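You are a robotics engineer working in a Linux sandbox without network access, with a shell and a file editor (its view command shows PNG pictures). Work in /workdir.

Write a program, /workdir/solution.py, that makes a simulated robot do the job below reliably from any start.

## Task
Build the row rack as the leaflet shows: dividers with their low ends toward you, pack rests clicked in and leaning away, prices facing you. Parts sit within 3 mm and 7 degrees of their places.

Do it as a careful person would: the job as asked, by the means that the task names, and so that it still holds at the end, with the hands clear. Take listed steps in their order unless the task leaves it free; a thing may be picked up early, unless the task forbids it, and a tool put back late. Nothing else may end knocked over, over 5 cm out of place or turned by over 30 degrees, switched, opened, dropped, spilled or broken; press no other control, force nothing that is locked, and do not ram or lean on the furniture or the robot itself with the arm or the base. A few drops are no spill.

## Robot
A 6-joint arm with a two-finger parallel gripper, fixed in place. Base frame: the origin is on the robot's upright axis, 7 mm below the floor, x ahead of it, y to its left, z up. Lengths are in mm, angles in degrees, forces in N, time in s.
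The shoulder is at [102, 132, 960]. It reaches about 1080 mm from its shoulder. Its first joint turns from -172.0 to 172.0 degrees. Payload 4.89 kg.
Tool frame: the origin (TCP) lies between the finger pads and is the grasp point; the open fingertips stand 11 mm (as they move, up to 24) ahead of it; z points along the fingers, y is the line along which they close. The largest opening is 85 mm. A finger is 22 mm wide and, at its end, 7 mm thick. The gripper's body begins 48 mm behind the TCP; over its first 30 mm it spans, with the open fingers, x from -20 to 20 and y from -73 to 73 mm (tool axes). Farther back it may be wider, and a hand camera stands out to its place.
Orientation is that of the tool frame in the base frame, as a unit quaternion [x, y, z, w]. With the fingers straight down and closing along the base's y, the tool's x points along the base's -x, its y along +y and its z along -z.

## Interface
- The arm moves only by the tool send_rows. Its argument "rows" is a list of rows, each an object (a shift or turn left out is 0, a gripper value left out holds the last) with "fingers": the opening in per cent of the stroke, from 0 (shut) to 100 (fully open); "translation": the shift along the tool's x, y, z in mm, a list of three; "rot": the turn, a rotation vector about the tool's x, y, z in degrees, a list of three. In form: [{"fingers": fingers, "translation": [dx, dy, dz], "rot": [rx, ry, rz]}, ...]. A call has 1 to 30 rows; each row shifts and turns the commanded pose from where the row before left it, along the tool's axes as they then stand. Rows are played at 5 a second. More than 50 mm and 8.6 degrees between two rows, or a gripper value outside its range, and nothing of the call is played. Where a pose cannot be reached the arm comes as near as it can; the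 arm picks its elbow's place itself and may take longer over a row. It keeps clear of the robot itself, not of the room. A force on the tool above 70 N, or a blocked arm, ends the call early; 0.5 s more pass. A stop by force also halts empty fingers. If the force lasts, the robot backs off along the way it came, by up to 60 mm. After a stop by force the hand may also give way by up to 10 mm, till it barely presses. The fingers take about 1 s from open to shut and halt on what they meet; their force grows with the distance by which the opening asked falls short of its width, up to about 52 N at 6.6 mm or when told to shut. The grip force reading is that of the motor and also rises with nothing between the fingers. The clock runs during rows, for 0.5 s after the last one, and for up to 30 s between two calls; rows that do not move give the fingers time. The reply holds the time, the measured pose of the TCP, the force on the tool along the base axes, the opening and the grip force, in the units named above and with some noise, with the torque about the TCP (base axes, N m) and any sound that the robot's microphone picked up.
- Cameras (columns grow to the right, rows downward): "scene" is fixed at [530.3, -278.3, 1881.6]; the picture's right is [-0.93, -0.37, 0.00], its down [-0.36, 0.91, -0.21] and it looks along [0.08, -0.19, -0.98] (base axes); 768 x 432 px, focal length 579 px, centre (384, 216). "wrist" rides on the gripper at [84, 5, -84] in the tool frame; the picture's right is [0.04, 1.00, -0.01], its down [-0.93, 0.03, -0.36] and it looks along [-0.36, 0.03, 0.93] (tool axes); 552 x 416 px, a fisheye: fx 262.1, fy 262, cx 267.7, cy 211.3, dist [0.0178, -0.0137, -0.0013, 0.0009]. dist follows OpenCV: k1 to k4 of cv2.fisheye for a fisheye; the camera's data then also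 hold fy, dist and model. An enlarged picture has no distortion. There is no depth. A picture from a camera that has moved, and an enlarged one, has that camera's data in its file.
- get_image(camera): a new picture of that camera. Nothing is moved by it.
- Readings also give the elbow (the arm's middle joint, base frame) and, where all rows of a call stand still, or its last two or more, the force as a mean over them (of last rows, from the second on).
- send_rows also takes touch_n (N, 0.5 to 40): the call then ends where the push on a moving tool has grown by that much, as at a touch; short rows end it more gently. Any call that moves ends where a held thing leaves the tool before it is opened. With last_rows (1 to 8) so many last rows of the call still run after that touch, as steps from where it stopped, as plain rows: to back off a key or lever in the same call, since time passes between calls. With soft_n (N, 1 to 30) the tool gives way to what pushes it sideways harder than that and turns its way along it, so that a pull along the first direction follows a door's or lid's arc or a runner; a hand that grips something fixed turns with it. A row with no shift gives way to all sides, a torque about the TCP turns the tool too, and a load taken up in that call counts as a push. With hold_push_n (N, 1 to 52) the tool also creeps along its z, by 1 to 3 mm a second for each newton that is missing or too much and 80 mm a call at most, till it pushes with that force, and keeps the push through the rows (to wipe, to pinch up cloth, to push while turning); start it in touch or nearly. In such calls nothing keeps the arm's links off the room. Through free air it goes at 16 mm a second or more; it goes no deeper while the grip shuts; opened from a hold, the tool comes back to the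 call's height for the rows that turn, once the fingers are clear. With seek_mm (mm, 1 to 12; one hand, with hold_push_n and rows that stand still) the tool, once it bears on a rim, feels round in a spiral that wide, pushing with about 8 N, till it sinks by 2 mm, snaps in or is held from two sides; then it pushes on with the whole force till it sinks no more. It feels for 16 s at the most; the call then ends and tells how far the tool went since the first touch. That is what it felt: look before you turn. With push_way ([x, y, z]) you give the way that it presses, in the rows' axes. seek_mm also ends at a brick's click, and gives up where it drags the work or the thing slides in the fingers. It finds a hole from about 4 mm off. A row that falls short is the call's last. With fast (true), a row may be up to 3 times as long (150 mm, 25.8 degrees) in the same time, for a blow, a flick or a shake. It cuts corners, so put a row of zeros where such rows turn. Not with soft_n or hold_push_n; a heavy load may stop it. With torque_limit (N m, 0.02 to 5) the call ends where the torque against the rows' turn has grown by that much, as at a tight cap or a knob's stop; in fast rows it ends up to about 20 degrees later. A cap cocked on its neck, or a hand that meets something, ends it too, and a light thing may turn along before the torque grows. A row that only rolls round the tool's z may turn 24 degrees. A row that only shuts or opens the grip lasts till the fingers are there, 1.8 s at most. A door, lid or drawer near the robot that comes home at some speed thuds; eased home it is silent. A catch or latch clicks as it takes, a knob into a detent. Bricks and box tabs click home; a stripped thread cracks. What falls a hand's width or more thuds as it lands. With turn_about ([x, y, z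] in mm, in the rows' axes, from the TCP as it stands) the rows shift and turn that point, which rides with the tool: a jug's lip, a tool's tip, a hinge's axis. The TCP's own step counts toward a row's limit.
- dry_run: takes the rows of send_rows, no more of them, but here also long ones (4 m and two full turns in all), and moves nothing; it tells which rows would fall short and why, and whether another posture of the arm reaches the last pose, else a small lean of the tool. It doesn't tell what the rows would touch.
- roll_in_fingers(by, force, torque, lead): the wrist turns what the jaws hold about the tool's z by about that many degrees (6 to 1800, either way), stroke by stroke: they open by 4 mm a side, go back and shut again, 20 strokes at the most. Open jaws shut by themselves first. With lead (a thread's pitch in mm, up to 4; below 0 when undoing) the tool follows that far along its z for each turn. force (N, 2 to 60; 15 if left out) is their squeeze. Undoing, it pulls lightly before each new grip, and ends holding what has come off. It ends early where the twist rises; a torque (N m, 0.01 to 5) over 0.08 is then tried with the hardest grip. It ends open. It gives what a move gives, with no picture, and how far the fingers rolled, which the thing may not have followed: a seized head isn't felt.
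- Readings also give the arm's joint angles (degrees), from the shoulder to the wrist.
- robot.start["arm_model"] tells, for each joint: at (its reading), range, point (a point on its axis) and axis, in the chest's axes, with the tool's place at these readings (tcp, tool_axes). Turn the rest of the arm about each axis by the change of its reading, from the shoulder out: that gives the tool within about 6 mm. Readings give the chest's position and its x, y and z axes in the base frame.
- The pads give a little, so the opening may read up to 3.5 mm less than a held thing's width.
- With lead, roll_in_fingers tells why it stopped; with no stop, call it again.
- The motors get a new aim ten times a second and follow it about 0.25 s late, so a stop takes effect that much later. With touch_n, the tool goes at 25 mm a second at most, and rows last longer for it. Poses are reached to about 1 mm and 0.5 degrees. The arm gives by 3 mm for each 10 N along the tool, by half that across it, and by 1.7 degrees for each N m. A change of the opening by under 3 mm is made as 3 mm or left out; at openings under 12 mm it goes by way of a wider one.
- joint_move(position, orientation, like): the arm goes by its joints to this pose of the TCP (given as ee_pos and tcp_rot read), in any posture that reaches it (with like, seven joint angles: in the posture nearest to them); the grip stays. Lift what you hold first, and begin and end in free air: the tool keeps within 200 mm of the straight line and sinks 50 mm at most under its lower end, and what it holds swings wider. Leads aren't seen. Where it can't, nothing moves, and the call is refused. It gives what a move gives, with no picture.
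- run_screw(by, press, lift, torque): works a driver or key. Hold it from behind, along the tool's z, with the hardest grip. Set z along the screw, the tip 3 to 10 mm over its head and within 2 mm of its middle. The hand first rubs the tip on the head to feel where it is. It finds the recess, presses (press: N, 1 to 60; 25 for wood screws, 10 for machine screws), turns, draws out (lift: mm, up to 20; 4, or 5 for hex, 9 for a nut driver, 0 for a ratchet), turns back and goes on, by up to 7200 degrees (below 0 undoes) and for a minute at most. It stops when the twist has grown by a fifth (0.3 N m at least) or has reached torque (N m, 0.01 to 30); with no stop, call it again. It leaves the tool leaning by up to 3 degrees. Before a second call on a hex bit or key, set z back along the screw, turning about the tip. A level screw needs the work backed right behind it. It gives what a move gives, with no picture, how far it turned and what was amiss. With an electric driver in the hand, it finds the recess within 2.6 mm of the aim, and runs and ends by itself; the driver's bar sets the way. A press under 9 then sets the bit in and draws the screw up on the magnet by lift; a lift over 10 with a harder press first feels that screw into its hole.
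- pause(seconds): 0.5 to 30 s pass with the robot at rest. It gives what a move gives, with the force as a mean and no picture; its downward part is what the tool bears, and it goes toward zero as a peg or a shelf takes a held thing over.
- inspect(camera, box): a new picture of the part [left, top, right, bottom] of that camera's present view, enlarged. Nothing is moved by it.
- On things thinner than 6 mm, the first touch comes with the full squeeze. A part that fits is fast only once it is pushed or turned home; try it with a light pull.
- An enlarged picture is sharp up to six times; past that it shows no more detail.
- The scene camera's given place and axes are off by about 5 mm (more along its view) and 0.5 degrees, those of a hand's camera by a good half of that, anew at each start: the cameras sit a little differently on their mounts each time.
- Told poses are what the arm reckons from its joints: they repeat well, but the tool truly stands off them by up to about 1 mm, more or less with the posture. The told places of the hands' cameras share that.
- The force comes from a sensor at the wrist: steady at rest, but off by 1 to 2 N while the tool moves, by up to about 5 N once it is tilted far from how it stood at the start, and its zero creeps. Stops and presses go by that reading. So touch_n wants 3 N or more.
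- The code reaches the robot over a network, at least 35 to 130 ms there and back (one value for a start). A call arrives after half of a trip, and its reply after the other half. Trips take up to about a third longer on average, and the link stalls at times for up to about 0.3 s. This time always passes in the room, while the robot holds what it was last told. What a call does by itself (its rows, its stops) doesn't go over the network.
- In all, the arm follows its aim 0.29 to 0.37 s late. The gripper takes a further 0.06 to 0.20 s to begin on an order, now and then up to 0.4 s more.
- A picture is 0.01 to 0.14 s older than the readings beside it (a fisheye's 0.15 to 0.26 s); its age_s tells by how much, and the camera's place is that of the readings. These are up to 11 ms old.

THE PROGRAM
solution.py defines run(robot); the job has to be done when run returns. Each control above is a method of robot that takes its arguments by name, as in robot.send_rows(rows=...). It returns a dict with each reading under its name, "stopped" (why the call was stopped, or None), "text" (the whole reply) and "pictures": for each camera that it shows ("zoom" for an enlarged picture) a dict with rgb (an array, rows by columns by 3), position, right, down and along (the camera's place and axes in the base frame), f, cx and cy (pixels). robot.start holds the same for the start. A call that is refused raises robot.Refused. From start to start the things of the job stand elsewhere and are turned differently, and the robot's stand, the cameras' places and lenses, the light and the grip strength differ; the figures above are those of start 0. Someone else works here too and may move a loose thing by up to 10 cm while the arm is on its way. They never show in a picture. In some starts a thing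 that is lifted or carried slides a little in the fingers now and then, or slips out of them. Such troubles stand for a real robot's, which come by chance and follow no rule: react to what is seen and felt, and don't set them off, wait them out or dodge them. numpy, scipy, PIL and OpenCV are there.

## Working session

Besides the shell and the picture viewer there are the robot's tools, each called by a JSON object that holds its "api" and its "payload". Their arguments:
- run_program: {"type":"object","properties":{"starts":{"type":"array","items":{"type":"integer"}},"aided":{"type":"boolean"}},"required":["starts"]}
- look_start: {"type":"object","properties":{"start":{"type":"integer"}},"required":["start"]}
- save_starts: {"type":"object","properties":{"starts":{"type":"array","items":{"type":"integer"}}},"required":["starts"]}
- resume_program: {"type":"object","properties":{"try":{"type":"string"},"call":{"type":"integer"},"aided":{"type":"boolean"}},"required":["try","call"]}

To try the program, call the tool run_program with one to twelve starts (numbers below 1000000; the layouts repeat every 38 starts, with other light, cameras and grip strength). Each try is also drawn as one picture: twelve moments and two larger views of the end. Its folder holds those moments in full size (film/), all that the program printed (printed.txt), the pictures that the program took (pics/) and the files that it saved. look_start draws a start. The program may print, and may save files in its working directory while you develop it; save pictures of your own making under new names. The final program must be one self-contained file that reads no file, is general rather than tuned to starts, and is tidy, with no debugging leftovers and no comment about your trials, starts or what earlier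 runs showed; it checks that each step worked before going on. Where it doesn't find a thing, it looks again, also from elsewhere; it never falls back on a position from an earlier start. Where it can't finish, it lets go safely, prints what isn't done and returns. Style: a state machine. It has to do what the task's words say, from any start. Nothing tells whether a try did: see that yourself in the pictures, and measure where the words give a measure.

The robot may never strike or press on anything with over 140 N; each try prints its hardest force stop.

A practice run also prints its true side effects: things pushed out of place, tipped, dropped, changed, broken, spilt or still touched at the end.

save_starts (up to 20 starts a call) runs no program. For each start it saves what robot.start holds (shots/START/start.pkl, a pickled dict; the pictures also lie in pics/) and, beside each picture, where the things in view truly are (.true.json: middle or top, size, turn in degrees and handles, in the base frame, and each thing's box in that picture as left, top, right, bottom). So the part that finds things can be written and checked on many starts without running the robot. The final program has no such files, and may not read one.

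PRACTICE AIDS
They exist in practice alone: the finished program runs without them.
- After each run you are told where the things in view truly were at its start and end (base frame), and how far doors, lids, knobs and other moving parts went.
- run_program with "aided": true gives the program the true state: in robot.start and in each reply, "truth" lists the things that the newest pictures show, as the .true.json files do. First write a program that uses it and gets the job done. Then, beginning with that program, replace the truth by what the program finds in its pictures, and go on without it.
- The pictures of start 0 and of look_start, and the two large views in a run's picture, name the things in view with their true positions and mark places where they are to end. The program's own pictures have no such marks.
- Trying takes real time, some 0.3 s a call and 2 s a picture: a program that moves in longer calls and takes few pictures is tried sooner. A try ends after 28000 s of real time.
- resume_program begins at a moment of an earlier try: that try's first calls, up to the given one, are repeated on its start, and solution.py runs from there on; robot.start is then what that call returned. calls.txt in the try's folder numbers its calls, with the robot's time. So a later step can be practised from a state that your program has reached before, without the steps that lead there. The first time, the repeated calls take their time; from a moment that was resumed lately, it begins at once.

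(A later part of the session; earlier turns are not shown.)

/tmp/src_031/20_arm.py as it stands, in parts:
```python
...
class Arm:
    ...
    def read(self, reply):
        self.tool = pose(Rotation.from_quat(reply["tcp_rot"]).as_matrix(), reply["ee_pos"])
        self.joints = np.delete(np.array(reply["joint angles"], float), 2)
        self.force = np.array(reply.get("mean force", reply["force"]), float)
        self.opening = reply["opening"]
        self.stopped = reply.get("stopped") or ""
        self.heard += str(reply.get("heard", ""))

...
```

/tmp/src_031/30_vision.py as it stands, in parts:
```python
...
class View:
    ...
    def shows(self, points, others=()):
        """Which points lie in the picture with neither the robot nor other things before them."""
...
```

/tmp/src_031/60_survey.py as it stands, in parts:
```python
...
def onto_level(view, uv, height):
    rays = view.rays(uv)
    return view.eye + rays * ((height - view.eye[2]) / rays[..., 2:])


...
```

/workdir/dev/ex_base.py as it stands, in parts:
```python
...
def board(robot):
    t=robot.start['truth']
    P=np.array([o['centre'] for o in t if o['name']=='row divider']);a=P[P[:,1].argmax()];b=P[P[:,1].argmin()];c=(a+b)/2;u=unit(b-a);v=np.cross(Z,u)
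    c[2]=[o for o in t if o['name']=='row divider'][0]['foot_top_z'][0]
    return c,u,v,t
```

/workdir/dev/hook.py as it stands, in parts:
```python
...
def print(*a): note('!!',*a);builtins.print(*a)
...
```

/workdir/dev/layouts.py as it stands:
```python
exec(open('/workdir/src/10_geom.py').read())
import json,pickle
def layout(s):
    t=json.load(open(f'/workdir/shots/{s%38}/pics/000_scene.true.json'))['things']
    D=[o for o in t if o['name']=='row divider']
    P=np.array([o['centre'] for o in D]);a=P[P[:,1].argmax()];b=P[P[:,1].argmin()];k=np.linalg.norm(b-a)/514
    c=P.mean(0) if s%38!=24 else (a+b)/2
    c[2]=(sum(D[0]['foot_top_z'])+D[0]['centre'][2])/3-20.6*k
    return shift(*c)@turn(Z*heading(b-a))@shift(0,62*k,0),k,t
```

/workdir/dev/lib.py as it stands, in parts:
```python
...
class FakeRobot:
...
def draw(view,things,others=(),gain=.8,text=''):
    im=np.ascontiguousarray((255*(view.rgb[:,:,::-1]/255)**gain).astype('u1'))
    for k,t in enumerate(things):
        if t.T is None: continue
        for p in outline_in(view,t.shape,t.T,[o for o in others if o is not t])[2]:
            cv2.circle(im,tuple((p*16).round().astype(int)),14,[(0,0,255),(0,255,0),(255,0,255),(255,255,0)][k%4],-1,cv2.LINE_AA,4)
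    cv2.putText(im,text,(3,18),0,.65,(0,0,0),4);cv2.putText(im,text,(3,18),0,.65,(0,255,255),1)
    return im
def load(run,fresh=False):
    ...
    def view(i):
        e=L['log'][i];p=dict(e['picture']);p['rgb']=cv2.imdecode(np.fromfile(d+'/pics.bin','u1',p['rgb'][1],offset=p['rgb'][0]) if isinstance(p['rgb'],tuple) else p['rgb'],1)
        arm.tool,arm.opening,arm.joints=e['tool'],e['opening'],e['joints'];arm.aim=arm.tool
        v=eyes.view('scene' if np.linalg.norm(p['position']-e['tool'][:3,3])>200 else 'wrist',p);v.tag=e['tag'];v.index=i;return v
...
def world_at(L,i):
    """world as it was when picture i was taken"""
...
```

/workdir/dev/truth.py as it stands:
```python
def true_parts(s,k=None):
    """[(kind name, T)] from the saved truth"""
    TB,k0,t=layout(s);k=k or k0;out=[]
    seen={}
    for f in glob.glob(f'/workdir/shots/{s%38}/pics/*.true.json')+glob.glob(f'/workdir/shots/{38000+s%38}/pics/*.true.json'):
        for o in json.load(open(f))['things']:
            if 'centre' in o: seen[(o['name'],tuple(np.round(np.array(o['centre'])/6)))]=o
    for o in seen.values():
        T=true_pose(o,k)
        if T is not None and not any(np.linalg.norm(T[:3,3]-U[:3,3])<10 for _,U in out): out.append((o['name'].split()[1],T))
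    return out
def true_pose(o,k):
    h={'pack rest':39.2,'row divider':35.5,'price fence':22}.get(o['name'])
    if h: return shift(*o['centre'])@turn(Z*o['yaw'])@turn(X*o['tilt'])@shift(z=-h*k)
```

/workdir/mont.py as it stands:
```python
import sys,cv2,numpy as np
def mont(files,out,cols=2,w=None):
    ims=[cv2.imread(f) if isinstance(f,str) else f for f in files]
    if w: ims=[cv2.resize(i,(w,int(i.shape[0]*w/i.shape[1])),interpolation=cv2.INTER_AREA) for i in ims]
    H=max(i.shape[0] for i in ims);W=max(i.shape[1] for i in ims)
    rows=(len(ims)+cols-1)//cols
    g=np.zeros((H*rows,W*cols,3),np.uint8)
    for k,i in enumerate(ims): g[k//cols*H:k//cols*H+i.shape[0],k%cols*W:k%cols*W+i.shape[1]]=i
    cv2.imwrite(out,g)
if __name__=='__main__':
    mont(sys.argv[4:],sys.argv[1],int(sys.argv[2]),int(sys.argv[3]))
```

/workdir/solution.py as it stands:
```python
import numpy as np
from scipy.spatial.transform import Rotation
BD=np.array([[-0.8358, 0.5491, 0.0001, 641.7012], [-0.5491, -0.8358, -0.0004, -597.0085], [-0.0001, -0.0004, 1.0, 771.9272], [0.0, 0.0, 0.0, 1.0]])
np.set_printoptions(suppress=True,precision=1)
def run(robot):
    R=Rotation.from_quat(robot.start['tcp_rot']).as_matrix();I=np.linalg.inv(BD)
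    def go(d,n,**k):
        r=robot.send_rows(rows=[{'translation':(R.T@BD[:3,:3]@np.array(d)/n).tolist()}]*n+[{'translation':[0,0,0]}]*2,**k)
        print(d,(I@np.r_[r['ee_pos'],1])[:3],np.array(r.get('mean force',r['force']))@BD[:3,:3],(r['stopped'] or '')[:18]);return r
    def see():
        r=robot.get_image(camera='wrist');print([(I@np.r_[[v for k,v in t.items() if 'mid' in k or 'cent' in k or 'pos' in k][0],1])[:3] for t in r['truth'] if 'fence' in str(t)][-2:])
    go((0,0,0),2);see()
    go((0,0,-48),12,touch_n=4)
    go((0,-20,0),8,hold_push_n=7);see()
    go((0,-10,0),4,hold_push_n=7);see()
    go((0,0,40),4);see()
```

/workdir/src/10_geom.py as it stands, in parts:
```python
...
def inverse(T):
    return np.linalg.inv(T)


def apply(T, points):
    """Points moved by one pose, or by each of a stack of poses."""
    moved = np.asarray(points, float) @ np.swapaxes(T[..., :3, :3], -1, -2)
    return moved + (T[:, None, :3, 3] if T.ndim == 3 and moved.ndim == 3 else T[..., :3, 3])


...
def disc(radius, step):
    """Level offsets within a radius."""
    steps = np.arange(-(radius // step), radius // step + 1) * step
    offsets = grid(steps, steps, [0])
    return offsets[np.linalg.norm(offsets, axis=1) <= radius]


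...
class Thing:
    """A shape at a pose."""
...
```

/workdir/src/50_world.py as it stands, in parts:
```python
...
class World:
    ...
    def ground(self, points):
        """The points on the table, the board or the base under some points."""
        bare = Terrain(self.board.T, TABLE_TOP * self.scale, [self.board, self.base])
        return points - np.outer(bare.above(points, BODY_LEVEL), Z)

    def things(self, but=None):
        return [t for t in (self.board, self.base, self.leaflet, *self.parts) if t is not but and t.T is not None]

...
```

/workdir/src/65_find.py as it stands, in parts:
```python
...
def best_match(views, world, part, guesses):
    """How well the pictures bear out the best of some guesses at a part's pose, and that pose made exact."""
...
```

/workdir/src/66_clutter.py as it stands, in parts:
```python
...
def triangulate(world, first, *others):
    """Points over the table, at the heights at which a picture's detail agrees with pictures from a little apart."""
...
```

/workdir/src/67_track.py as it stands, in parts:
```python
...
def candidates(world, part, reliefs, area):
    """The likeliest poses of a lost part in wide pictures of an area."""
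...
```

```bash
cd /workdir && cat src/90_job.py; cat dev/hook.py dev/drop.py dev/mk.sh dev/t_search.py
```

```text
# --------------------------------------------------------------------------- the job, as a state machine

MOST_ROUNDS = 3          # of looking for the kit, and of checking the finished rack
MOST_MISSES = 4          # mishaps with a part in the hand, after which it is put aside
MOST_TRIES = 30          # takes and mishaps after which a part is given up
TOLERANCE = (2.6, 5.5)   # how far off its home, in mm and degrees, a part may be seen


class State(enum.Enum):
    SURVEY = enum.auto()     # find the base and the board, calibrate the cameras
    STOCK = enum.auto()      # read the leaflet, find the parts, map what else stands about
    CHOOSE = enum.auto()     # name the next part
    LOCATE = enum.auto()     # measure where it is
    SEARCH = enum.auto()     # look for it if it isn't where it was
    JUDGE = enum.auto()      # tell whether it sits in a home of its
    PLAN = enum.auto()       # choose a grip and a place, or a drag
    DRAG = enum.auto()       # slide it to where it can be taken
    SLIDE = enum.auto()      # slide the base out of its way, or back again
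    TAKE = enum.auto()       # lift it
    PUT = enum.auto()        # set it into its home, or down on its way there
    RETHINK = enum.auto()    # after a failed put: measure the grip anew and choose a place anew
    ASIDE = enum.auto()      # where that doesn't help: put it on the table
    WITHDRAW = enum.auto()   # where the arm finds no way: rise by feel and draw back
    INSPECT = enum.auto()    # check the whole rack
    FINISH = enum.auto()     # tell what isn't done, empty the hand and draw it back
    DONE = enum.auto()


def sits_in(part, T, home, leeway=1.0):
    """Whether a part seen at pose T is in a home; it can't truly be lower than the home's floor."""
    off = shift(*-part.shape.middle) @ inverse(home.T) @ T @ shift(*part.shape.middle)
    off[2, 3] = max(off[2, 3], off[2, 3] / 3)
    return np.all(np.divide(gap(np.eye(4), off), TOLERANCE) < leeway)


class Builder:
    """Each state is the method of its name, which gives the next state or raises Trouble."""

    def __init__(self, robot):
        self.arm = Arm(robot)
        self.eyes = Eyes(robot, self.arm)
        self.mover = Mover(self.arm, self.eyes)
        self.world = self.part = self.match = self.hop = self.track = None
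        self.views, self.failed_looks, self.misses, self.inspections = [], 0, 0, 0
        self.slides = []   # the poses that the base is yet to be slid to, the next one last

    def run(self):
        state = State.SURVEY
        while state is not State.DONE:
            try:
                state = getattr(self, state.name.lower())()
            except Trouble as trouble:
                print(f"{state.name}: {trouble}")
                state = self.after(state, trouble)

    def after(self, state, trouble):
        """The state to go on with after a trouble."""
        if state in (State.SURVEY, State.STOCK):
            self.failed_looks += 1
            return State.SURVEY if self.failed_looks < MOST_ROUNDS else State.FINISH
        if state in (State.INSPECT, State.FINISH):
            return State(state.value + 1)
        if state is State.SLIDE:
            return State.CHOOSE
        self.part.tries, self.misses = self.part.tries + 1, self.misses + 1
        if isinstance(trouble, Blocked):   # what was mapped right beside the part may be the part itself
            off = self.part.shape.distance(apply(inverse(self.part.T), self.world.clutter))
            self.world.clutter, self.part.blocked = self.world.clutter[off > 20], self.part.blocked + 1
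        if isinstance(trouble, Dropped):
            self.part.T, self.part.last_spot, self.mover.load = None, self.arm.tool[:3, 3], None
            self.part.haunts = [T for T in (self.match.T, self.hop.place.T) if np.hypot(*(T - self.arm.tool)[:2, 3]) < 70]
        return State.WITHDRAW if isinstance(trouble, Stuck) and state is not State.WITHDRAW else self.go_on()

    def go_on(self):
        if not self.mover.load:
            return State.CHOOSE
        if self.misses <= MOST_MISSES:
            return State.RETHINK
        return State.ASIDE if self.misses <= 2 * MOST_MISSES else State.FINISH

    def survey(self):
        self.mover.park()
        self.world, self.views = survey(self.mover, self.eyes, 25 * self.failed_looks)
        return State.STOCK

    def stock(self):
        world, reliefs = self.world, overviews(self.mover, self.eyes, 25 * self.failed_looks)
        views = [*self.views[1:], *(relief.view for relief in reliefs), *scene_tiles(self.mover, self.eyes)]
        place_leaflet(world, views)
        world.parts = kit_parts(world, self.arm, read_leaflet(world, views))
        take_stock(views, world, np.vstack([relief.points for relief in reliefs]))
        world.clutter = clutter_in(world, reliefs)
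        return State.CHOOSE

    def choose(self):
        left = [part for part in self.world.parts if not part.home and part.tries < MOST_TRIES and part.blocked < 5]
        steps = [part.kind for part in left]
        self.part = min(left, key=lambda part: (part.blocked > 2, steps.index(part.kind), part.blocked > 1), default=None)
        if self.part:
            return State.LOCATE
        if self.slides and all(part.home for part in self.world.parts):
            return State.SLIDE
        return State.INSPECT if self.inspections < MOST_ROUNDS else State.FINISH

    def locate(self):
        part, self.match = self.part, Match()
        if part.T is not None:
            part.last_spot, part.haunts = part.middle, [part.T]
        return State.JUDGE if self.check(part.haunts) > SURE else State.SEARCH

    def check(self, guesses):
        """Looks closely at guessed poses till the part is surely found; gives the best score so far."""
        for guess in guesses:
            if self.match.score <= SURE:
                self.match = best_of([self.match, look_closely(self.mover, self.eyes, self.part, guess)])
        return self.match.score

    def search(self):
        part, self.part.T, self.part.price_seen = self.part, None, 0.0
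        if part.last_spot is not None and self.check(candidates_near(self.mover, self.eyes, part, part.last_spot)) > SEEN:
            return State.JUDGE
        if self.check(candidates_anywhere(self.mover, self.eyes, part)) > SEEN:
            return State.JUDGE
        part.tries += MOST_TRIES // 2
        raise Trouble(f"a {part.kind.name} is nowhere to be seen")

    def judge(self):
        part, world, views = self.part, self.world, self.match.views
        part.T = self.match.T
        world.clutter = unexplained(world, world.clutter)
        if part.kind.name != "pack rest" and part.kind.lies(part.T):
            lying = world.terrain(but=part).settled(part.kind, part.T)
            part.T = lying if np.all(np.less(gap(lying, part.T), (3, 5))) else part.T
        if part.kind.name == "fence":
            turn_by_price(views, world, part)
        home = min(part.homes, key=lambda place: gap(place.T, part.T)[0])
        if gap(home.T, part.T)[0] < 15 and track_host(views, self.mover, world.base, 12):
            if sits_in(part, part.T, home) and (part.clicked or part.kind.name != "pack rest"):
                part.home = home
                return State.CHOOSE
        return State.PLAN

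    def plan(self):
        part, world = self.part, self.world
        self.hop = plan_hop(self.arm, world, part)
        if self.hop.cost > AWKWARD and part.kind.lies(part.T):
            if not self.slides and self.handle() and hemmed_in(world, part):
                self.slides = [world.base.T, world.base.T @ shift(y=SLIDE_BACK)]
                return State.SLIDE
            self.track = plan_drag(self.arm, world, part, self.hop.cost - 20)
            if self.track is not None:
                return State.DRAG
        if self.hop.place is None:
            raise Blocked(f"there is no way to take the {part.kind.name} home")
        return State.TAKE

    def drag(self):
        part = self.part
        drag(self.mover, self.track)
        part.T, part.tries = self.track[-1] @ inverse(self.track[0]) @ part.T, part.tries + 1
        part.T = self.world.terrain(but=part).settled(part.kind, shift(z=20) @ part.T)
        return State.CHOOSE

    def handle(self):
        """The fitted pack rest that is nearest to the middle of the base."""
        rests = [part for part in self.world.parts if part.home and part.clicked]
        return min(rests, key=lambda part: abs(part.home.local[0, 3]), default=None)

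    def slide(self):
        slide_base(self.mover, self.handle(), self.slides.pop())
        find_hosts(self.mover, self.eyes)
        return State.CHOOSE

    def take(self):
        part, (_, tool, grip, _) = self.part, self.hop
        self.arm.bad_poses.append(tool)
        self.mover.travel([shift(*HOVER * way_out(tool)) @ tool], part.kind.widths[grip] + CLEARANCE)
        if not still_there(self.eyes.zoom("wrist", part.corners), self.world, part):
            raise Trouble(f"the {part.kind.name} is no longer where it was")
        try:
            take(self.mover, part, tool, grip)
        except Trouble:
            if not self.mover.load:
                let_go(self.mover, part)
            raise
        self.arm.bad_poses.pop()
        part.tries, part.clicked, self.misses = part.tries + 1, False, 0
        return State.PUT

    def put(self):
        arm, mover, part, place = self.arm, self.mover, self.part, self.hop.place
        bring_over(mover, self.eyes, part, place)
        free, arm.heard = arm.force, ""
        if not lower(mover, place):
            arm.nudge(HOVER * place.up, 10)
            arm.settle_aim()
            raise Trouble(f"the {part.kind.name} did not go in")
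        clicked = part.kind.name == "pack rest" and place in part.homes and click_in(arm, place, free)
        arm.ease(free)
        let_go(mover, part)
        part.clicked = clicked and "pop" not in arm.heard
        return State.CHOOSE

    def rethink(self):
        part, grip = self.part, self.hop.grip
        self.arm.bad_poses.append(self.hop.place.T @ part.kind.grips[grip])
        show_load(self.mover, self.eyes, part)
        takes = np.where(np.arange(len(part.kind.grips)) == grip, 0, np.inf)
        place = ways_home(self.arm, self.world, part, takes)[1][grip]
        if place is None:
            return State.ASIDE
        self.hop = self.hop._replace(place=place)
        return State.PUT

    def aside(self):
        set_aside(self.mover, self.part, self.hop.tool)
        return State.CHOOSE

    def withdraw(self):
        self.arm.nudge(50 * Z + 20 * unit(self.arm.kinematics.origin - self.arm.tool[:3, 3]), touch_n=8)
        self.mover.park()
        return self.go_on()

    def inspect(self):
        world, self.inspections = self.world, self.inspections + 1
        views = views_of(self.mover, self.eyes, world.base.corners, 330, 50, 3)
        if not track_host(views, self.mover, world.base, 12):
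            find_hosts(self.mover, self.eyes)
        fitted = [part for part in world.parts if part.home]
        for part in fitted:
            match = best_match(views, world, part, [part.T @ turn(X * lean) for lean in (-3, 0, 3)])
            if match.score < SEEN or not sits_in(part, match.T, part.home, 1.4):
                part.home = None
        return State.FINISH if all(part.home for part in fitted) else State.CHOOSE

    def finish(self):
        parts = self.world.parts if self.world else []
        missing = [part.kind.name for part in parts if not part.home] if parts else ["any part"]
        print("Not fitted: " + ", ".join(missing) if missing else "The rack is built.")
        if self.mover.load:
            self.aside()
        self.mover.park()
        return State.DONE


def run(robot):
    Builder(robot).run()


import pickle,time,builtins,traceback
np.set_printoptions(suppress=True,precision=2,linewidth=170)
PICS=open('pics.bin','wb');LOG=[];TAG=[''];B=[None];NOW=[0];TRACE=open('trace.txt','w');SNAP=[];T0=time.time()
def note(*a): builtins.print('%6.1f'%NOW[0],*a,file=TRACE,flush=True)
def print(*a): note('!!',*a);builtins.print(*a)
def six(D): return np.r_[D[:3,3],rotvec_of(D)].round(1)
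def brd(T): return six(inverse(B[0].mover.world.board.T)@T)
_vi=View.__init__
def _logged(self,picture,mount,tint,arm):
    _vi(self,picture,mount,tint,arm);self.index=len(LOG)
    p=dict(picture);png=cv2.imencode('.png',np.asarray(picture['rgb']))[1];p['rgb']=(PICS.tell(),len(png));PICS.write(png.tobytes());PICS.flush();m=B[0].mover;w=m.world
    LOG.append(dict(tag=TAG[0],picture=p,tool=arm.tool,opening=arm.opening,joints=arm.joints,load=m.load and m.load.T,
        world=w and (w.base.T,w.board.T,[q.T for q in w.parts],w.clutter,[q.homes.index(q.home) if q.home else None for q in w.parts]),part=w.parts.index(B[0].part) if w and B[0].part in w.parts else None))
View.__init__=_logged
def wrap(name,after):
    f=globals()[name]
    def g(*a,**k):
        pre=after(*a,**k);next(pre)
        r=f(*a,**k)
        try: pre.send(r)
        except StopIteration: pass
        except Exception: note('HOOK Error',traceback.format_exc())
        return r
    globals()[name]=g
def _w(name): return lambda f: wrap(name,f)
@_w('best_match')
def _(views,world,part,guesses):
    s,T,_=yield
    if TAG[0]!='stock' or 1: note('  match %.2f'%s,[v.index for v in views][:4],None if T is None else brd(T),'vs guess',None if T is None else six(inverse(guesses[0])@T))
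@_w('turn_by_price')
def _(v,w,p):
    r=yield
    note('  price',p.price_seen)
@_w('read_leaflet')
def _(*a):
    r=yield
    B[0].colours=r;note('  hues',np.angle(r,deg=True))
LAST=[0]
@_w('support')
def _(*a,**k):
    r=yield
    LAST.append(r)
@_w('track_host')
def _(views,mover,host,radius):
    T=host.T;r=yield
    note('  host',r,[v.index for v in views],np.array(LAST[-3:]),six(inverse(T)@host.T))
@_w('still_there')
def _(view,*a):
    r=yield
    note('  still',r,view.index,'%.2f'%LAST[-1])
@_w('fit_load')
def _(view,mover,*a):
    s,T,_=yield
    note('  load %.2f'%s,view.index,'in tool',np.r_[T[:3,3]-mover.load.T[:3,3],rotvec_of(T@inverse(mover.load.T))].round(1))
@_w('plan_drag')
def _(arm,world,part,c):
    t=time.time();r=yield
    note('  drag',None if r is None else (len(r),brd(r[0])[:3],brd(r[-1])[:3],six(r[-1]@inverse(r[0]))[5]),'%.1fs'%(time.time()-t))
@_w('plan_hop')
def _(arm,world,part):
    t=time.time();c,tool,g,pl=yield
    if pl: note('  plan %.0f grip'%c,g,'w %.0f cost %.0f tilt %.0f ->'%(part.kind.widths[g],part.kind.costs[g],angle_between(tool[:3,2],-Z)),'home' if pl in part.homes else 'stop',pl.local[:3,3].round(),'tilt %.0f'%angle_between((pl.T@part.kind.grips[g])[:3,2],-Z),'%.1fs'%(time.time()-t))
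@_w('lower')
def _(mover,place):
    REF[0]=place.T@inverse(mover.load.T);r=yield
    note('  lower',r,six(inverse(place.T)@mover.arm.tool@mover.load.T))
@_w('take')
def _(mover,part,tool,grip):
    REF[0]=tool;r=yield
    note('  took',six(mover.load.T@part.kind.grips[grip]))
@_w('click_in')
def _(*a):
    r=yield
    note('  click',r)
REF=[None];CALLS=[0]
class Spy:
    def __init__(s,r): s.r=r;s.start=r.start;s.Refused=r.Refused
    def __getattr__(s,n):
        def f(**k):
            if n=='send_rows': k=tamper(k)
            r=getattr(s.r,n)(**k);NOW[0]=r.get('t',NOW[0]);CALLS[0]+=1
            if n=='send_rows' and (REF[0] is not None or (TAG[0] in('drag','slide') and len(k)>1) or r.get('stopped') or r.get('heard')):
                d=(np.array(r['ee_pos'])-REF[0][:3,3])@B[0].world.board.T[:3,:3] if REF[0] is not None else ''
                note('     #%d'%CALLS[0],len(k['rows']),{a:b for a,b in k.items() if a not in('rows','push_way')} or '',np.round(d,1) if len(d) else '','F',np.round(r.get('mean force',r['force']),1),'o',r['opening'],(r.get('stopped') or '')[:42],r.get('heard') or '')
            if n=='dry_run' and 'fall short' in r['text']: note('     dry',r['text'][:200].replace('\n',' '))
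            return r
        return f
def tamper(k): return k
_travel=Mover.travel
def _t(self,*a,**k): REF[0]=None;return _travel(self,*a,**k)
Mover.travel=_t
for _s in State:
    _n=_s.name.lower()
    if hasattr(Builder,_n):
        def _m(self,f=getattr(Builder,_n),n=_n):
            TAG[0]=n;note(n.upper(),self.world.parts.index(self.part) if self.part else '','real %.0f'%(time.time()-T0));r=f(self)
            if n=='judge' and self.hop and self.hop.place and self.part.T is not None and gap(self.hop.place.T,self.part.T)[0]<30: note('  off place',six(inverse(self.hop.place.T)@self.part.T))
            return r
        setattr(Builder,_n,_m)
def run(robot):
    b=B[0]=Builder(Spy(robot))
    try: b.run()
    except Exception: note(traceback.format_exc());raise
    finally:
        w=b.mover.world;out=dict(log=LOG,start=robot.start,mounts=b.eyes.mounts,tints=b.eyes.tints,colours=getattr(b,'colours',None))
        if w: out.update(base=w.base.T,board=w.board.T,scale=w.scale,clutter=w.clutter,leaflet=(w.leaflet.T,w.leaflet.shape.scale))
        import resource;note('peak MB',resource.getrusage(0).ru_maxrss//1024,'cpu',time.process_time())
        pickle.dump(out,open('log.pkl','wb'))

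RNG=[None];DROPPED=set()
_follow=Arm.follow
def _f(self,poses,opening=None,settle=2,**o):
    b=B[0]
    if RNG[0] is None: RNG[0]=np.random.default_rng(int(np.sum(b.eyes.lenses['scene']['rgb'])))
    if TAG[0]=='put' and settle==3 and b.mover.load and id(b.part) not in DROPPED:
        DROPPED.add(id(b.part))
        if RNG[0].random()<(0.2 if b.part.kind.name=='pack rest' else 0.35):
            n=RNG[0].integers(1,len(poses)+1);_follow(self,poses[:n],None,0);self.grip(self.opening+10);note('DROP at',brd(self.tool@b.mover.load.T),n,len(poses));self.send([STILL]*3)
            raise Dropped('dropped on purpose')
    return _follow(self,poses,opening,settle,**o)
Arm.follow=_f
cd /workdir; cat src/*.py dev/hook.py "$@" > solution.py; python -c "import ast;ast.parse(open('solution.py').read())"
exec(open('/workdir/dev/lib.py').read())
for a in sys.argv[1:]:
    run,i=a.split(':');i=int(i);L=load(run);w,p=world_at(L,i);p.T=None;t0=time.time()
    rel=[Relief(L['view'](j),triangulate(w,*[L['view'](j+k) for k in range(3)])) for j in (i,i+3,i+6)]
    spot=w.ground(np.mean([onto_level(r.view,r.view.size[None]/2,w.board.T[2,3]) for r in rel],axis=0))[0]
    c=candidates(w,p,rel,spot+disc(170,3));B=inverse(w.board.T)
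    print(a,'spot',apply(B,spot).round(),[(apply(B@T,p.shape.middle).round(),round(best_match([r.view for r in rel],w,p,[T]).score,2)) for T in c],'%.0fs'%(time.time()-t0),flush=True)
```

```bash
cd /workdir && sh dev/mk.sh && cat dev/lib.py dev/smoke.py && (timeout 560 python dev/t_search.py 033_start76020:131 033_start76023:153 033_start76027:134 > /tmp/a1.txt 2>&1 &  timeout 560 python dev/t_search.py 033_start76009:80 033_start76009:153 > /tmp/a2.txt 2>&1; wait; cat /tmp/a1.txt /tmp/a2.txt)
```

```text
import pickle,json,os,sys,glob,time
sys.path.insert(0,'/workdir')
for _f in sorted(glob.glob('/workdir/src/*.py')): exec(compile(open(_f).read(),_f,'exec'))
exec(open('/workdir/dev/layouts.py').read().split('\n',1)[1])
from mont import mont
np.set_printoptions(suppress=True,precision=2,linewidth=170)
class FakeRobot:
    def __init__(s,st): s.start=st
def start_of(s): return pickle.load(open(f'/workdir/shots/{s}/start.pkl','rb'))
def draw(view,things,others=(),gain=.8,text=''):
    im=np.ascontiguousarray((255*(view.rgb[:,:,::-1]/255)**gain).astype('u1'))
    for k,t in enumerate(things):
        if t.T is None: continue
        for p in outline_in(view,t.shape,t.T,[o for o in others if o is not t])[2]:
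            cv2.circle(im,tuple((p*16).round().astype(int)),14,[(0,0,255),(0,255,0),(255,0,255),(255,255,0)][k%4],-1,cv2.LINE_AA,4)
    cv2.putText(im,text,(3,18),0,.65,(0,0,0),4);cv2.putText(im,text,(3,18),0,.65,(0,255,255),1)
    return im
def load(run,fresh=False):
    d=glob.glob(f'/workdir/runs/{run}*')[0];s=int(d.split('start')[1]);L=pickle.load(open(d+'/log.pkl','rb'))
    st=L.get('start') or start_of(s);arm=Arm(FakeRobot(st));eyes=Eyes(arm.robot,arm)
    if not fresh and 'mounts' in L:
        for k in eyes.mounts: eyes.mounts[k][:]=L['mounts'][k]
    def view(i):
        e=L['log'][i];p=dict(e['picture']);p['rgb']=cv2.imdecode(np.fromfile(d+'/pics.bin','u1',p['rgb'][1],offset=p['rgb'][0]) if isinstance(p['rgb'],tuple) else p['rgb'],1)
        arm.tool,arm.opening,arm.joints=e['tool'],e['opening'],e['joints'];arm.aim=arm.tool
        v=eyes.view('scene' if np.linalg.norm(p['position']-e['tool'][:3,3])>200 else 'wrist',p);v.tag=e['tag'];v.index=i;return v
    L['view']=view;L['tagged']=lambda *t:[view(i) for i,e in enumerate(L['log']) if e['tag'] in t];L['eyes']=eyes;L['arm']=arm;L['s']=s
    if 'tints' in L and not fresh:
        for k in eyes.tints: eyes.tints[k][:]=L['tints'][k]
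    elif 'base' in L and not fresh:
        white=apply(L['base'],grid(range(-140, 141, 7), range(-35, 51, 7), [0]))
        for tint in eyes.tints.values():
            rgb=np.vstack([v.colours(white[v.shows(white)]) for v in L['tagged']('survey')[1:] if v.tint is tint]);rgb = rgb[rgb.max(axis=1) <= max(245, np.percentile(rgb.max(axis=1), 30))]
            tint*=np.median(rgb/rgb.mean(axis=1,keepdims=True).clip(1),axis=0)
    return L
exec(open('/workdir/dev/truth.py').read())
def world_at(L,i):
    """world as it was when picture i was taken"""
    e=L['log'][i];w=World(e['world'][0],L['scale']);w.board.T=e['world'][1];w.leaflet=Thing(leaflet_shape(420,L['leaflet'][1]),L['leaflet'][0]);w.clutter=L['clutter']
    w.parts=kit_parts(w,L['arm'],L['colours'])
    for p,T in zip(w.parts,e['world'][2]): p.T=T
    if len(e['world'])>3:
        w.clutter=e['world'][3]
        for p,h in zip(w.parts,e['world'][4]): p.home=None if h is None else p.homes[h]
    return w,(w.parts[e['part']] if e['part'] is not None else None)
def six(D): return np.r_[D[:3,3],rotvec_of(D)].round(1)
# runs the built solution.py offline on a logged world with a perfect robot and stubbed vision
import sys,os
exec(open('/workdir/dev/lib.py').read())
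run_,i=sys.argv[1].split(':');L=load(run_);i=int(i);os.makedirs('/tmp/smoke',exist_ok=True);os.chdir('/tmp/smoke')
exec(compile(open('/workdir/solution.py').read(),'solution.py','exec'))
class R:
    Refused=type('Refused',(Exception,),{})
    def __init__(s): s.start=L['start'];s.T=L['log'][i]['tool'];s.o=85;s.t=0
    def dry_run(s,rows): return dict(text='')
    def send_rows(s,rows,**k):
        assert 1<=len(rows)<=30;json.dumps([rows,k]);T0=s.T;stop=None
        for r in rows:
            assert np.linalg.norm(r.get('translation',[0]))<=50 and np.linalg.norm(r.get('rot',[0]))<=8.6
            s.T=s.T@twist([*r.get('translation',(0,0,0)),*r.get('rot',(0,0,0))])
            if 'fingers' in r:
                o=r['fingers']*.85;s.o=max(o,b.part.kind.widths[b.hop.grip]) if o<s.o and len(rows)==1 else o
        if 'touch_n' in k and s.T[2,3]<T0[2,3] and k['touch_n']!=8 and (b.mover.load or k['touch_n']==4): stop='touch';s.T=shift(z=6)@s.T
        s.t+=len(rows)/5+.5
        return dict(t=s.t,text='',stopped=stop,ee_pos=s.T[:3,3],tcp_rot=Rotation.from_matrix(s.T[:3,:3]).as_quat(),force=[0,0,0],opening=s.o,heard='snap' if 'hold_push_n' in k else '',**{'joint angles':np.insert(b.arm.kinematics.solve(s.T[None])[0][0],2,0)})
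r=R();hooked='Spy' in globals();b=Builder(Spy(r) if hooked else r)
if hooked: B[0]=b
b.arm.read(r.send_rows([STILL]));b.arm.aim=b.arm.tool;L['arm']=b.arm
b.world=b.mover.world=world_at(L,i)[0]
class V: index=0;eye=np.zeros(3)
b.eyes.zoom=lambda *a:V
still_there=track_host=lambda *a:True
measure_load=fit_load=lambda v,m,*a:Match(.9,m.load.T)
look_closely=lambda m,e,p,g:Match(.9,g,[])
best_match=lambda v,w,p,g:Match(.9,g[1],[])
find_hosts=lambda *a:None
turn_by_price=lambda *a:None
candidates_near=lambda m,e,p,s:[m.world.terrain().settled(p.kind,shift(*s)@shift(z=100)@p.kind.lying[0])]
b.survey=lambda:State.CHOOSE
b.run()
033_start76020:131 spot [-181.  -14.  -18.] [(array([-142.,  -99.,   -6.]), np.float64(0.88)), (array([-102.,   24.,    1.]), np.float64(0.45)), (array([-142.,  -98.,   -9.]), np.float64(0.54))] 36s
033_start76023:153 spot [266. -50.  -1.] [(array([195., -61.,   2.]), np.float64(0.89)), (array([205., -53.,   2.]), np.float64(0.64)), (array([ 518., -107.,  -15.]), np.float64(0.61))] 20s
033_start76027:134 spot [-110.  -22.    0.] [(array([122., 171.,  20.]), np.float64(0.81)), (array([-98., -33.,   2.]), np.float64(0.8)), (array([142., 210., 116.]), np.float64(0.8))] 26s
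033_start76009:80 spot [-59. -73.   0.] [(array([-133., -100.,   -7.]), np.float64(0.9)), (array([   9., -364.,   -5.]), np.float64(0.68)), (array([-130.,  -85.,  -10.]), np.float64(0.65))] 31s
033_start76009:153 spot [-85.  -3.   0.] [(array([  18., -361.,   -4.]), np.float64(0.78)), (array([-129., -107.,  -11.]), np.float64(0.7)), (array([-298.,  -49.,  -15.]), np.float64(0.68))] 23s
```

```bash
cd /workdir && cat > dev/t_search2.py <<'E'
exec(open('/workdir/dev/lib.py').read())
ims=[]
for a in sys.argv[1:]:
    run,i=a.split(':');i=int(i);L=load(run);w,p=world_at(L,i);p.T=None;t0=time.time()
    rel=[Relief(L['view'](j),triangulate(w,*[L['view'](j+k) for k in range(3)])) for j in (i,i+3,i+6)]
    spot=w.ground(np.mean([onto_level(r.view,r.view.size[None]/2,w.board.T[2,3]) for r in rel],axis=0))[0]
    c=candidates(w,p,rel,spot+disc(170,3));B=inverse(w.board.T)
    print(a,p.kind.name,'spot',apply(B,spot).round(),[(apply(B@T,p.shape.middle).round(),round(best_match([r.view for r in rel],w,p,[T]).score,2)) for T in c],'%.0fs'%(time.time()-t0),flush=True)
    ims+=[draw(r.view,[Thing(p.shape,T) for T in c],w.things()) for r in rel]
cv2.imwrite('/tmp/m.png',mont(ims,3))
E
cat dev/mont.py; python dev/t_search2.py 033_start76027:134 033_start76009:153
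```

```text
033_start76027:134 divider spot [-110.  -22.    0.] [(array([122., 171.,  20.]), np.float64(0.81)), (array([-98., -33.,   2.]), np.float64(0.8)), (array([142., 210., 116.]), np.float64(0.8))] 26s
033_start76009:153 divider spot [-85.  -3.   0.] [(array([  18., -361.,   -4.]), np.float64(0.78)), (array([-129., -107.,  -11.]), np.float64(0.7)), (array([-298.,  -49.,  -15.]), np.float64(0.68))] 22scat: dev/mont.py: No such file or directory
Traceback (most recent call last):
  File "/workdir/dev/t_search2.py", line 10, in <module>
    cv2.imwrite('/tmp/m.png',mont(ims,3))
                             ~~~~^^^^^^^
  File "/workdir/mont.py", line 9, in mont
    cv2.imwrite(out,g)
    ~~~~~~~~~~~^^^^^^^
cv2.error: OpenCV(4.12.0) :-1: error: (-5:Bad argument) in function 'imwrite'
> Overload resolution failed:
>  - Expected 'filename' to be a str or path-like object
>  - Expected 'filename' to be a str or path-like object
```

```bash
cd /workdir && cat mont.py; sed -i "s#cv2.imwrite('/tmp/m.png',mont(ims,3))#mont(ims,'/tmp/m.png',3)#" dev/t_search2.py; python dev/t_search2.py 033_start76027:134 033_start76009:153
```

```text
import sys,cv2,numpy as np
def mont(files,out,cols=2,w=None):
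    ims=[cv2.imread(f) if isinstance(f,str) else f for f in files]
    if w: ims=[cv2.resize(i,(w,int(i.shape[0]*w/i.shape[1])),interpolation=cv2.INTER_AREA) for i in ims]
    H=max(i.shape[0] for i in ims);W=max(i.shape[1] for i in ims)
    rows=(len(ims)+cols-1)//cols
    g=np.zeros((H*rows,W*cols,3),np.uint8)
    for k,i in enumerate(ims): g[k//cols*H:k//cols*H+i.shape[0],k%cols*W:k%cols*W+i.shape[1]]=i
    cv2.imwrite(out,g)
if __name__=='__main__':
    mont(sys.argv[4:],sys.argv[1],int(sys.argv[2]),int(sys.argv[3]))
033_start76027:134 divider spot [-110.  -22.    0.] [(array([122., 171.,  20.]), np.float64(0.81)), (array([-98., -33.,   2.]), np.float64(0.8)), (array([142., 210., 116.]), np.float64(0.8))] 26s
033_start76009:153 divider spot [-85.  -3.   0.] [(array([  18., -361.,   -4.]), np.float64(0.78)), (array([-129., -107.,  -11.]), np.float64(0.7)), (array([-298.,  -49.,  -15.]), np.float64(0.68))] 24s
```

View /tmp/m.png

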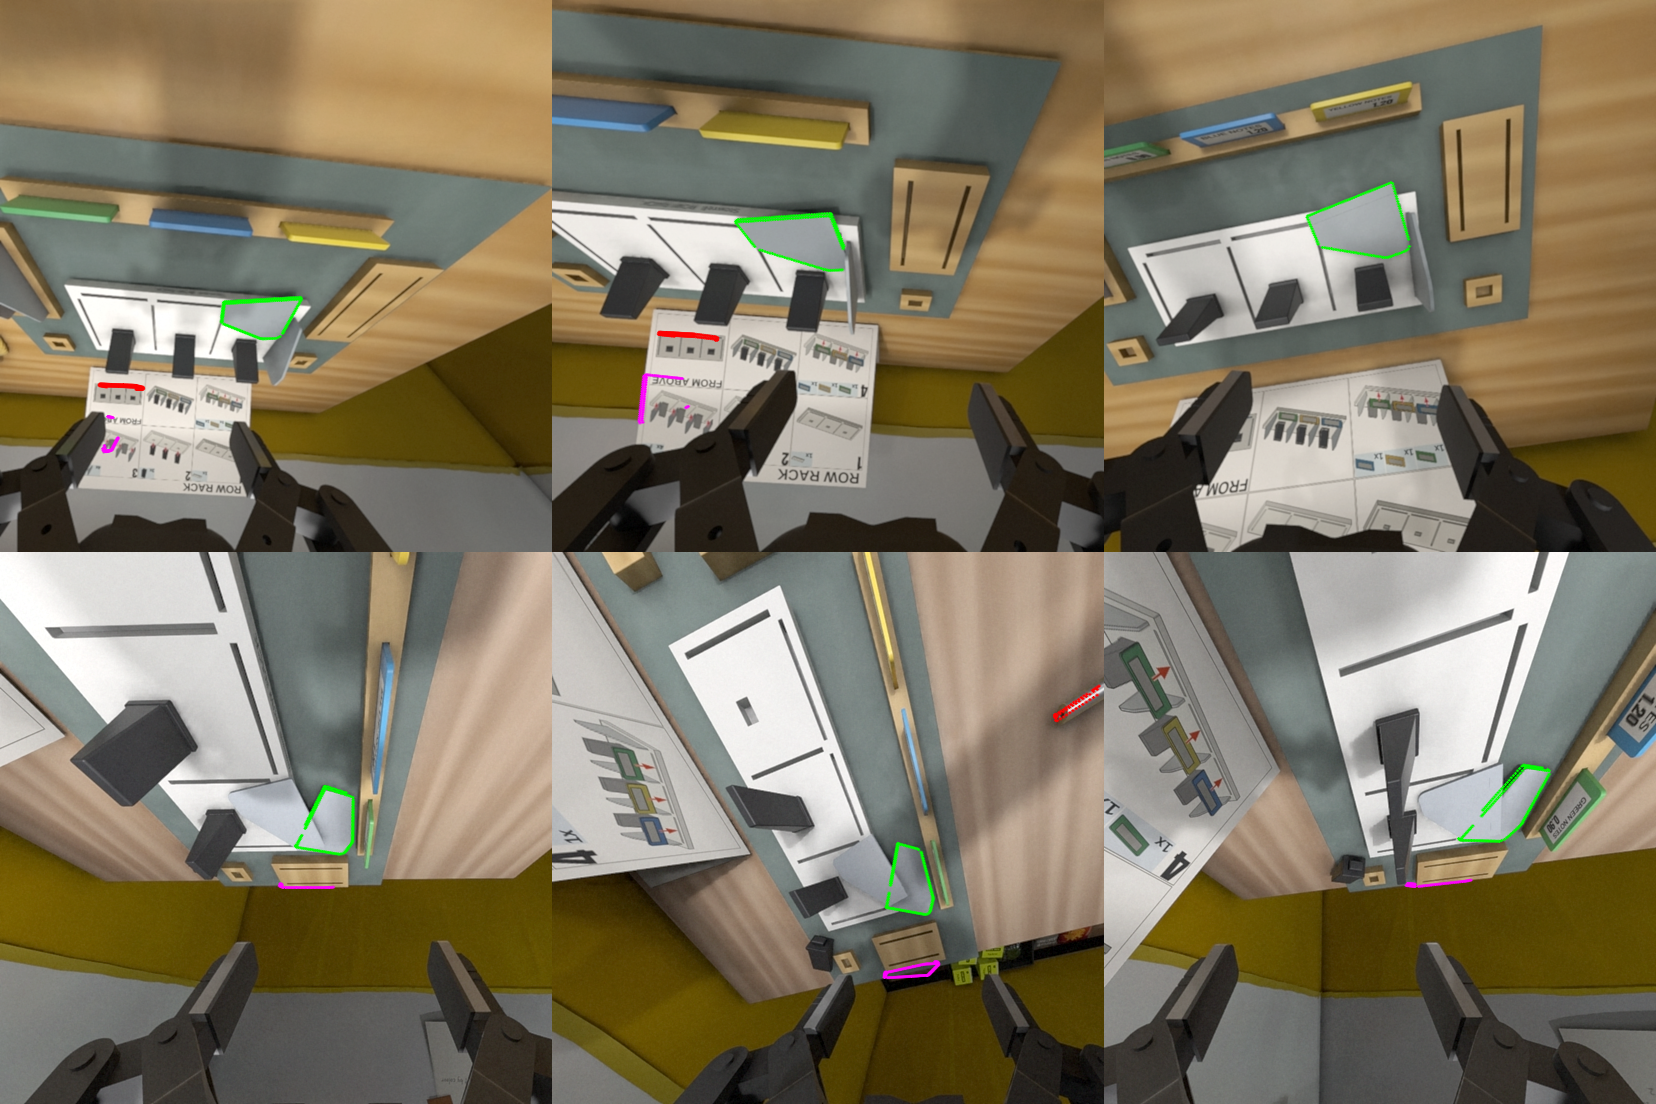

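```bash
cd /workdir && cat > dev/t_sight.py <<'E'
exec(open('/workdir/dev/lib.py').read())
res=collections.defaultdict(list)
for d in sorted(glob.glob('runs/033*'))+sorted(glob.glob('runs/030*')):
    try: L=load(d[5:])
    except Exception as e: continue
    log=L['log'];i=0
    while i<len(log)-3:
        e=log[i]
        if e['tag'] in('locate','inspect') and all(log[i+k]['tag']==e['tag'] and log[i+k]['part']==e['part'] for k in (1,2)):
            w,p=world_at(L,i);vs=[L['view'](i+k) for k in range(3)]
            for q in ([p] if e['tag']=='locate' else [q for q in w.parts if q.home]):
                T=log[i+3]['world'][2][w.parts.index(q)] if e['tag']=='locate' else q.T
                if T is not None:
                    s=sorted(v.shows(apply(T,q.kind.bulk[::3])+Z,w.things(q)).mean() for v in vs)
                    res[e['tag'],q.kind.name].append((round(s[1],2),round(s[2],2),d[5:],i))
            i+=3
        else: i+=1
for k,v in res.items(): print(k,len(v),[(float(a),float(b),c[9:],d) for a,b,c,d in sorted(v)[:14]])
E
timeout 570 python dev/t_sight.py
```

```text
('locate', 'pack rest') 262 [(0.02, 0.04, '38036', 280), (0.89, 0.89, '76036', 52), (0.89, 0.89, '76036', 128), (0.9, 0.9, '38032', 72), (0.9, 0.9, '38037', 114), (0.9, 0.9, '76035', 67), (0.9, 0.9, '76036', 46), (0.9, 0.9, '76036', 158), (0.91, 0.91, '38026', 41), (0.91, 0.91, '38026', 47), (0.91, 0.91, '38026', 77), (0.91, 0.91, '38026', 83), (0.91, 0.91, '38026', 97), (0.91, 0.91, '38026', 103)]
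('locate', 'divider') 259 [(0.03, 0.05, '76023', 165), (0.04, 0.08, '76020', 299), (0.05, 0.05, '76027', 146), (0.05, 0.05, '76027', 452), (0.05, 0.05, '76027', 455), (0.08, 0.08, '76027', 165), (0.1, 0.12, '76023', 168), (0.17, 0.2, '76009', 143), (0.19, 0.19, '76020', 302), (0.69, 0.69, '76003', 227), (0.74, 0.78, '38032', 100), (0.75, 0.75, '38030', 109), (0.77, 0.83, '38028', 168), (0.78, 0.78, '38026', 106)]
('locate', 'fence') 307 [(0.0, 0.0, '76000', 228), (0.0, 0.0, '76000', 245), (0.0, 0.0, '76000', 259), (0.0, 0.0, '76016', 363), (0.0, 0.0, '76016', 372), (0.0, 0.0, '76016', 396), (0.0, 0.0, '76016', 414), (0.0, 0.0, '76016', 436), (0.0, 0.86, '76016', 366), (0.53, 0.53, '38030', 125), (0.53, 0.53, '76009', 468), (0.53, 0.53, '76009', 496), (0.53, 0.53, '76009', 510), (0.53, 0.53, '76009', 524)]
('inspect', 'pack rest') 3 [(0.88, 0.94, '38037', 204), (0.94, 0.94, '38037', 204), (0.94, 0.94, '38037', 204)]
('inspect', 'divider') 4 [(0.73, 0.78, '38037', 204), (0.74, 0.78, '38037', 204), (0.77, 0.78, '38037', 204), (0.78, 0.78, '38037', 204)]
('inspect', 'fence') 2 [(0.73, 0.73, '38037', 204), (0.73, 0.73, '38037', 204)]
```

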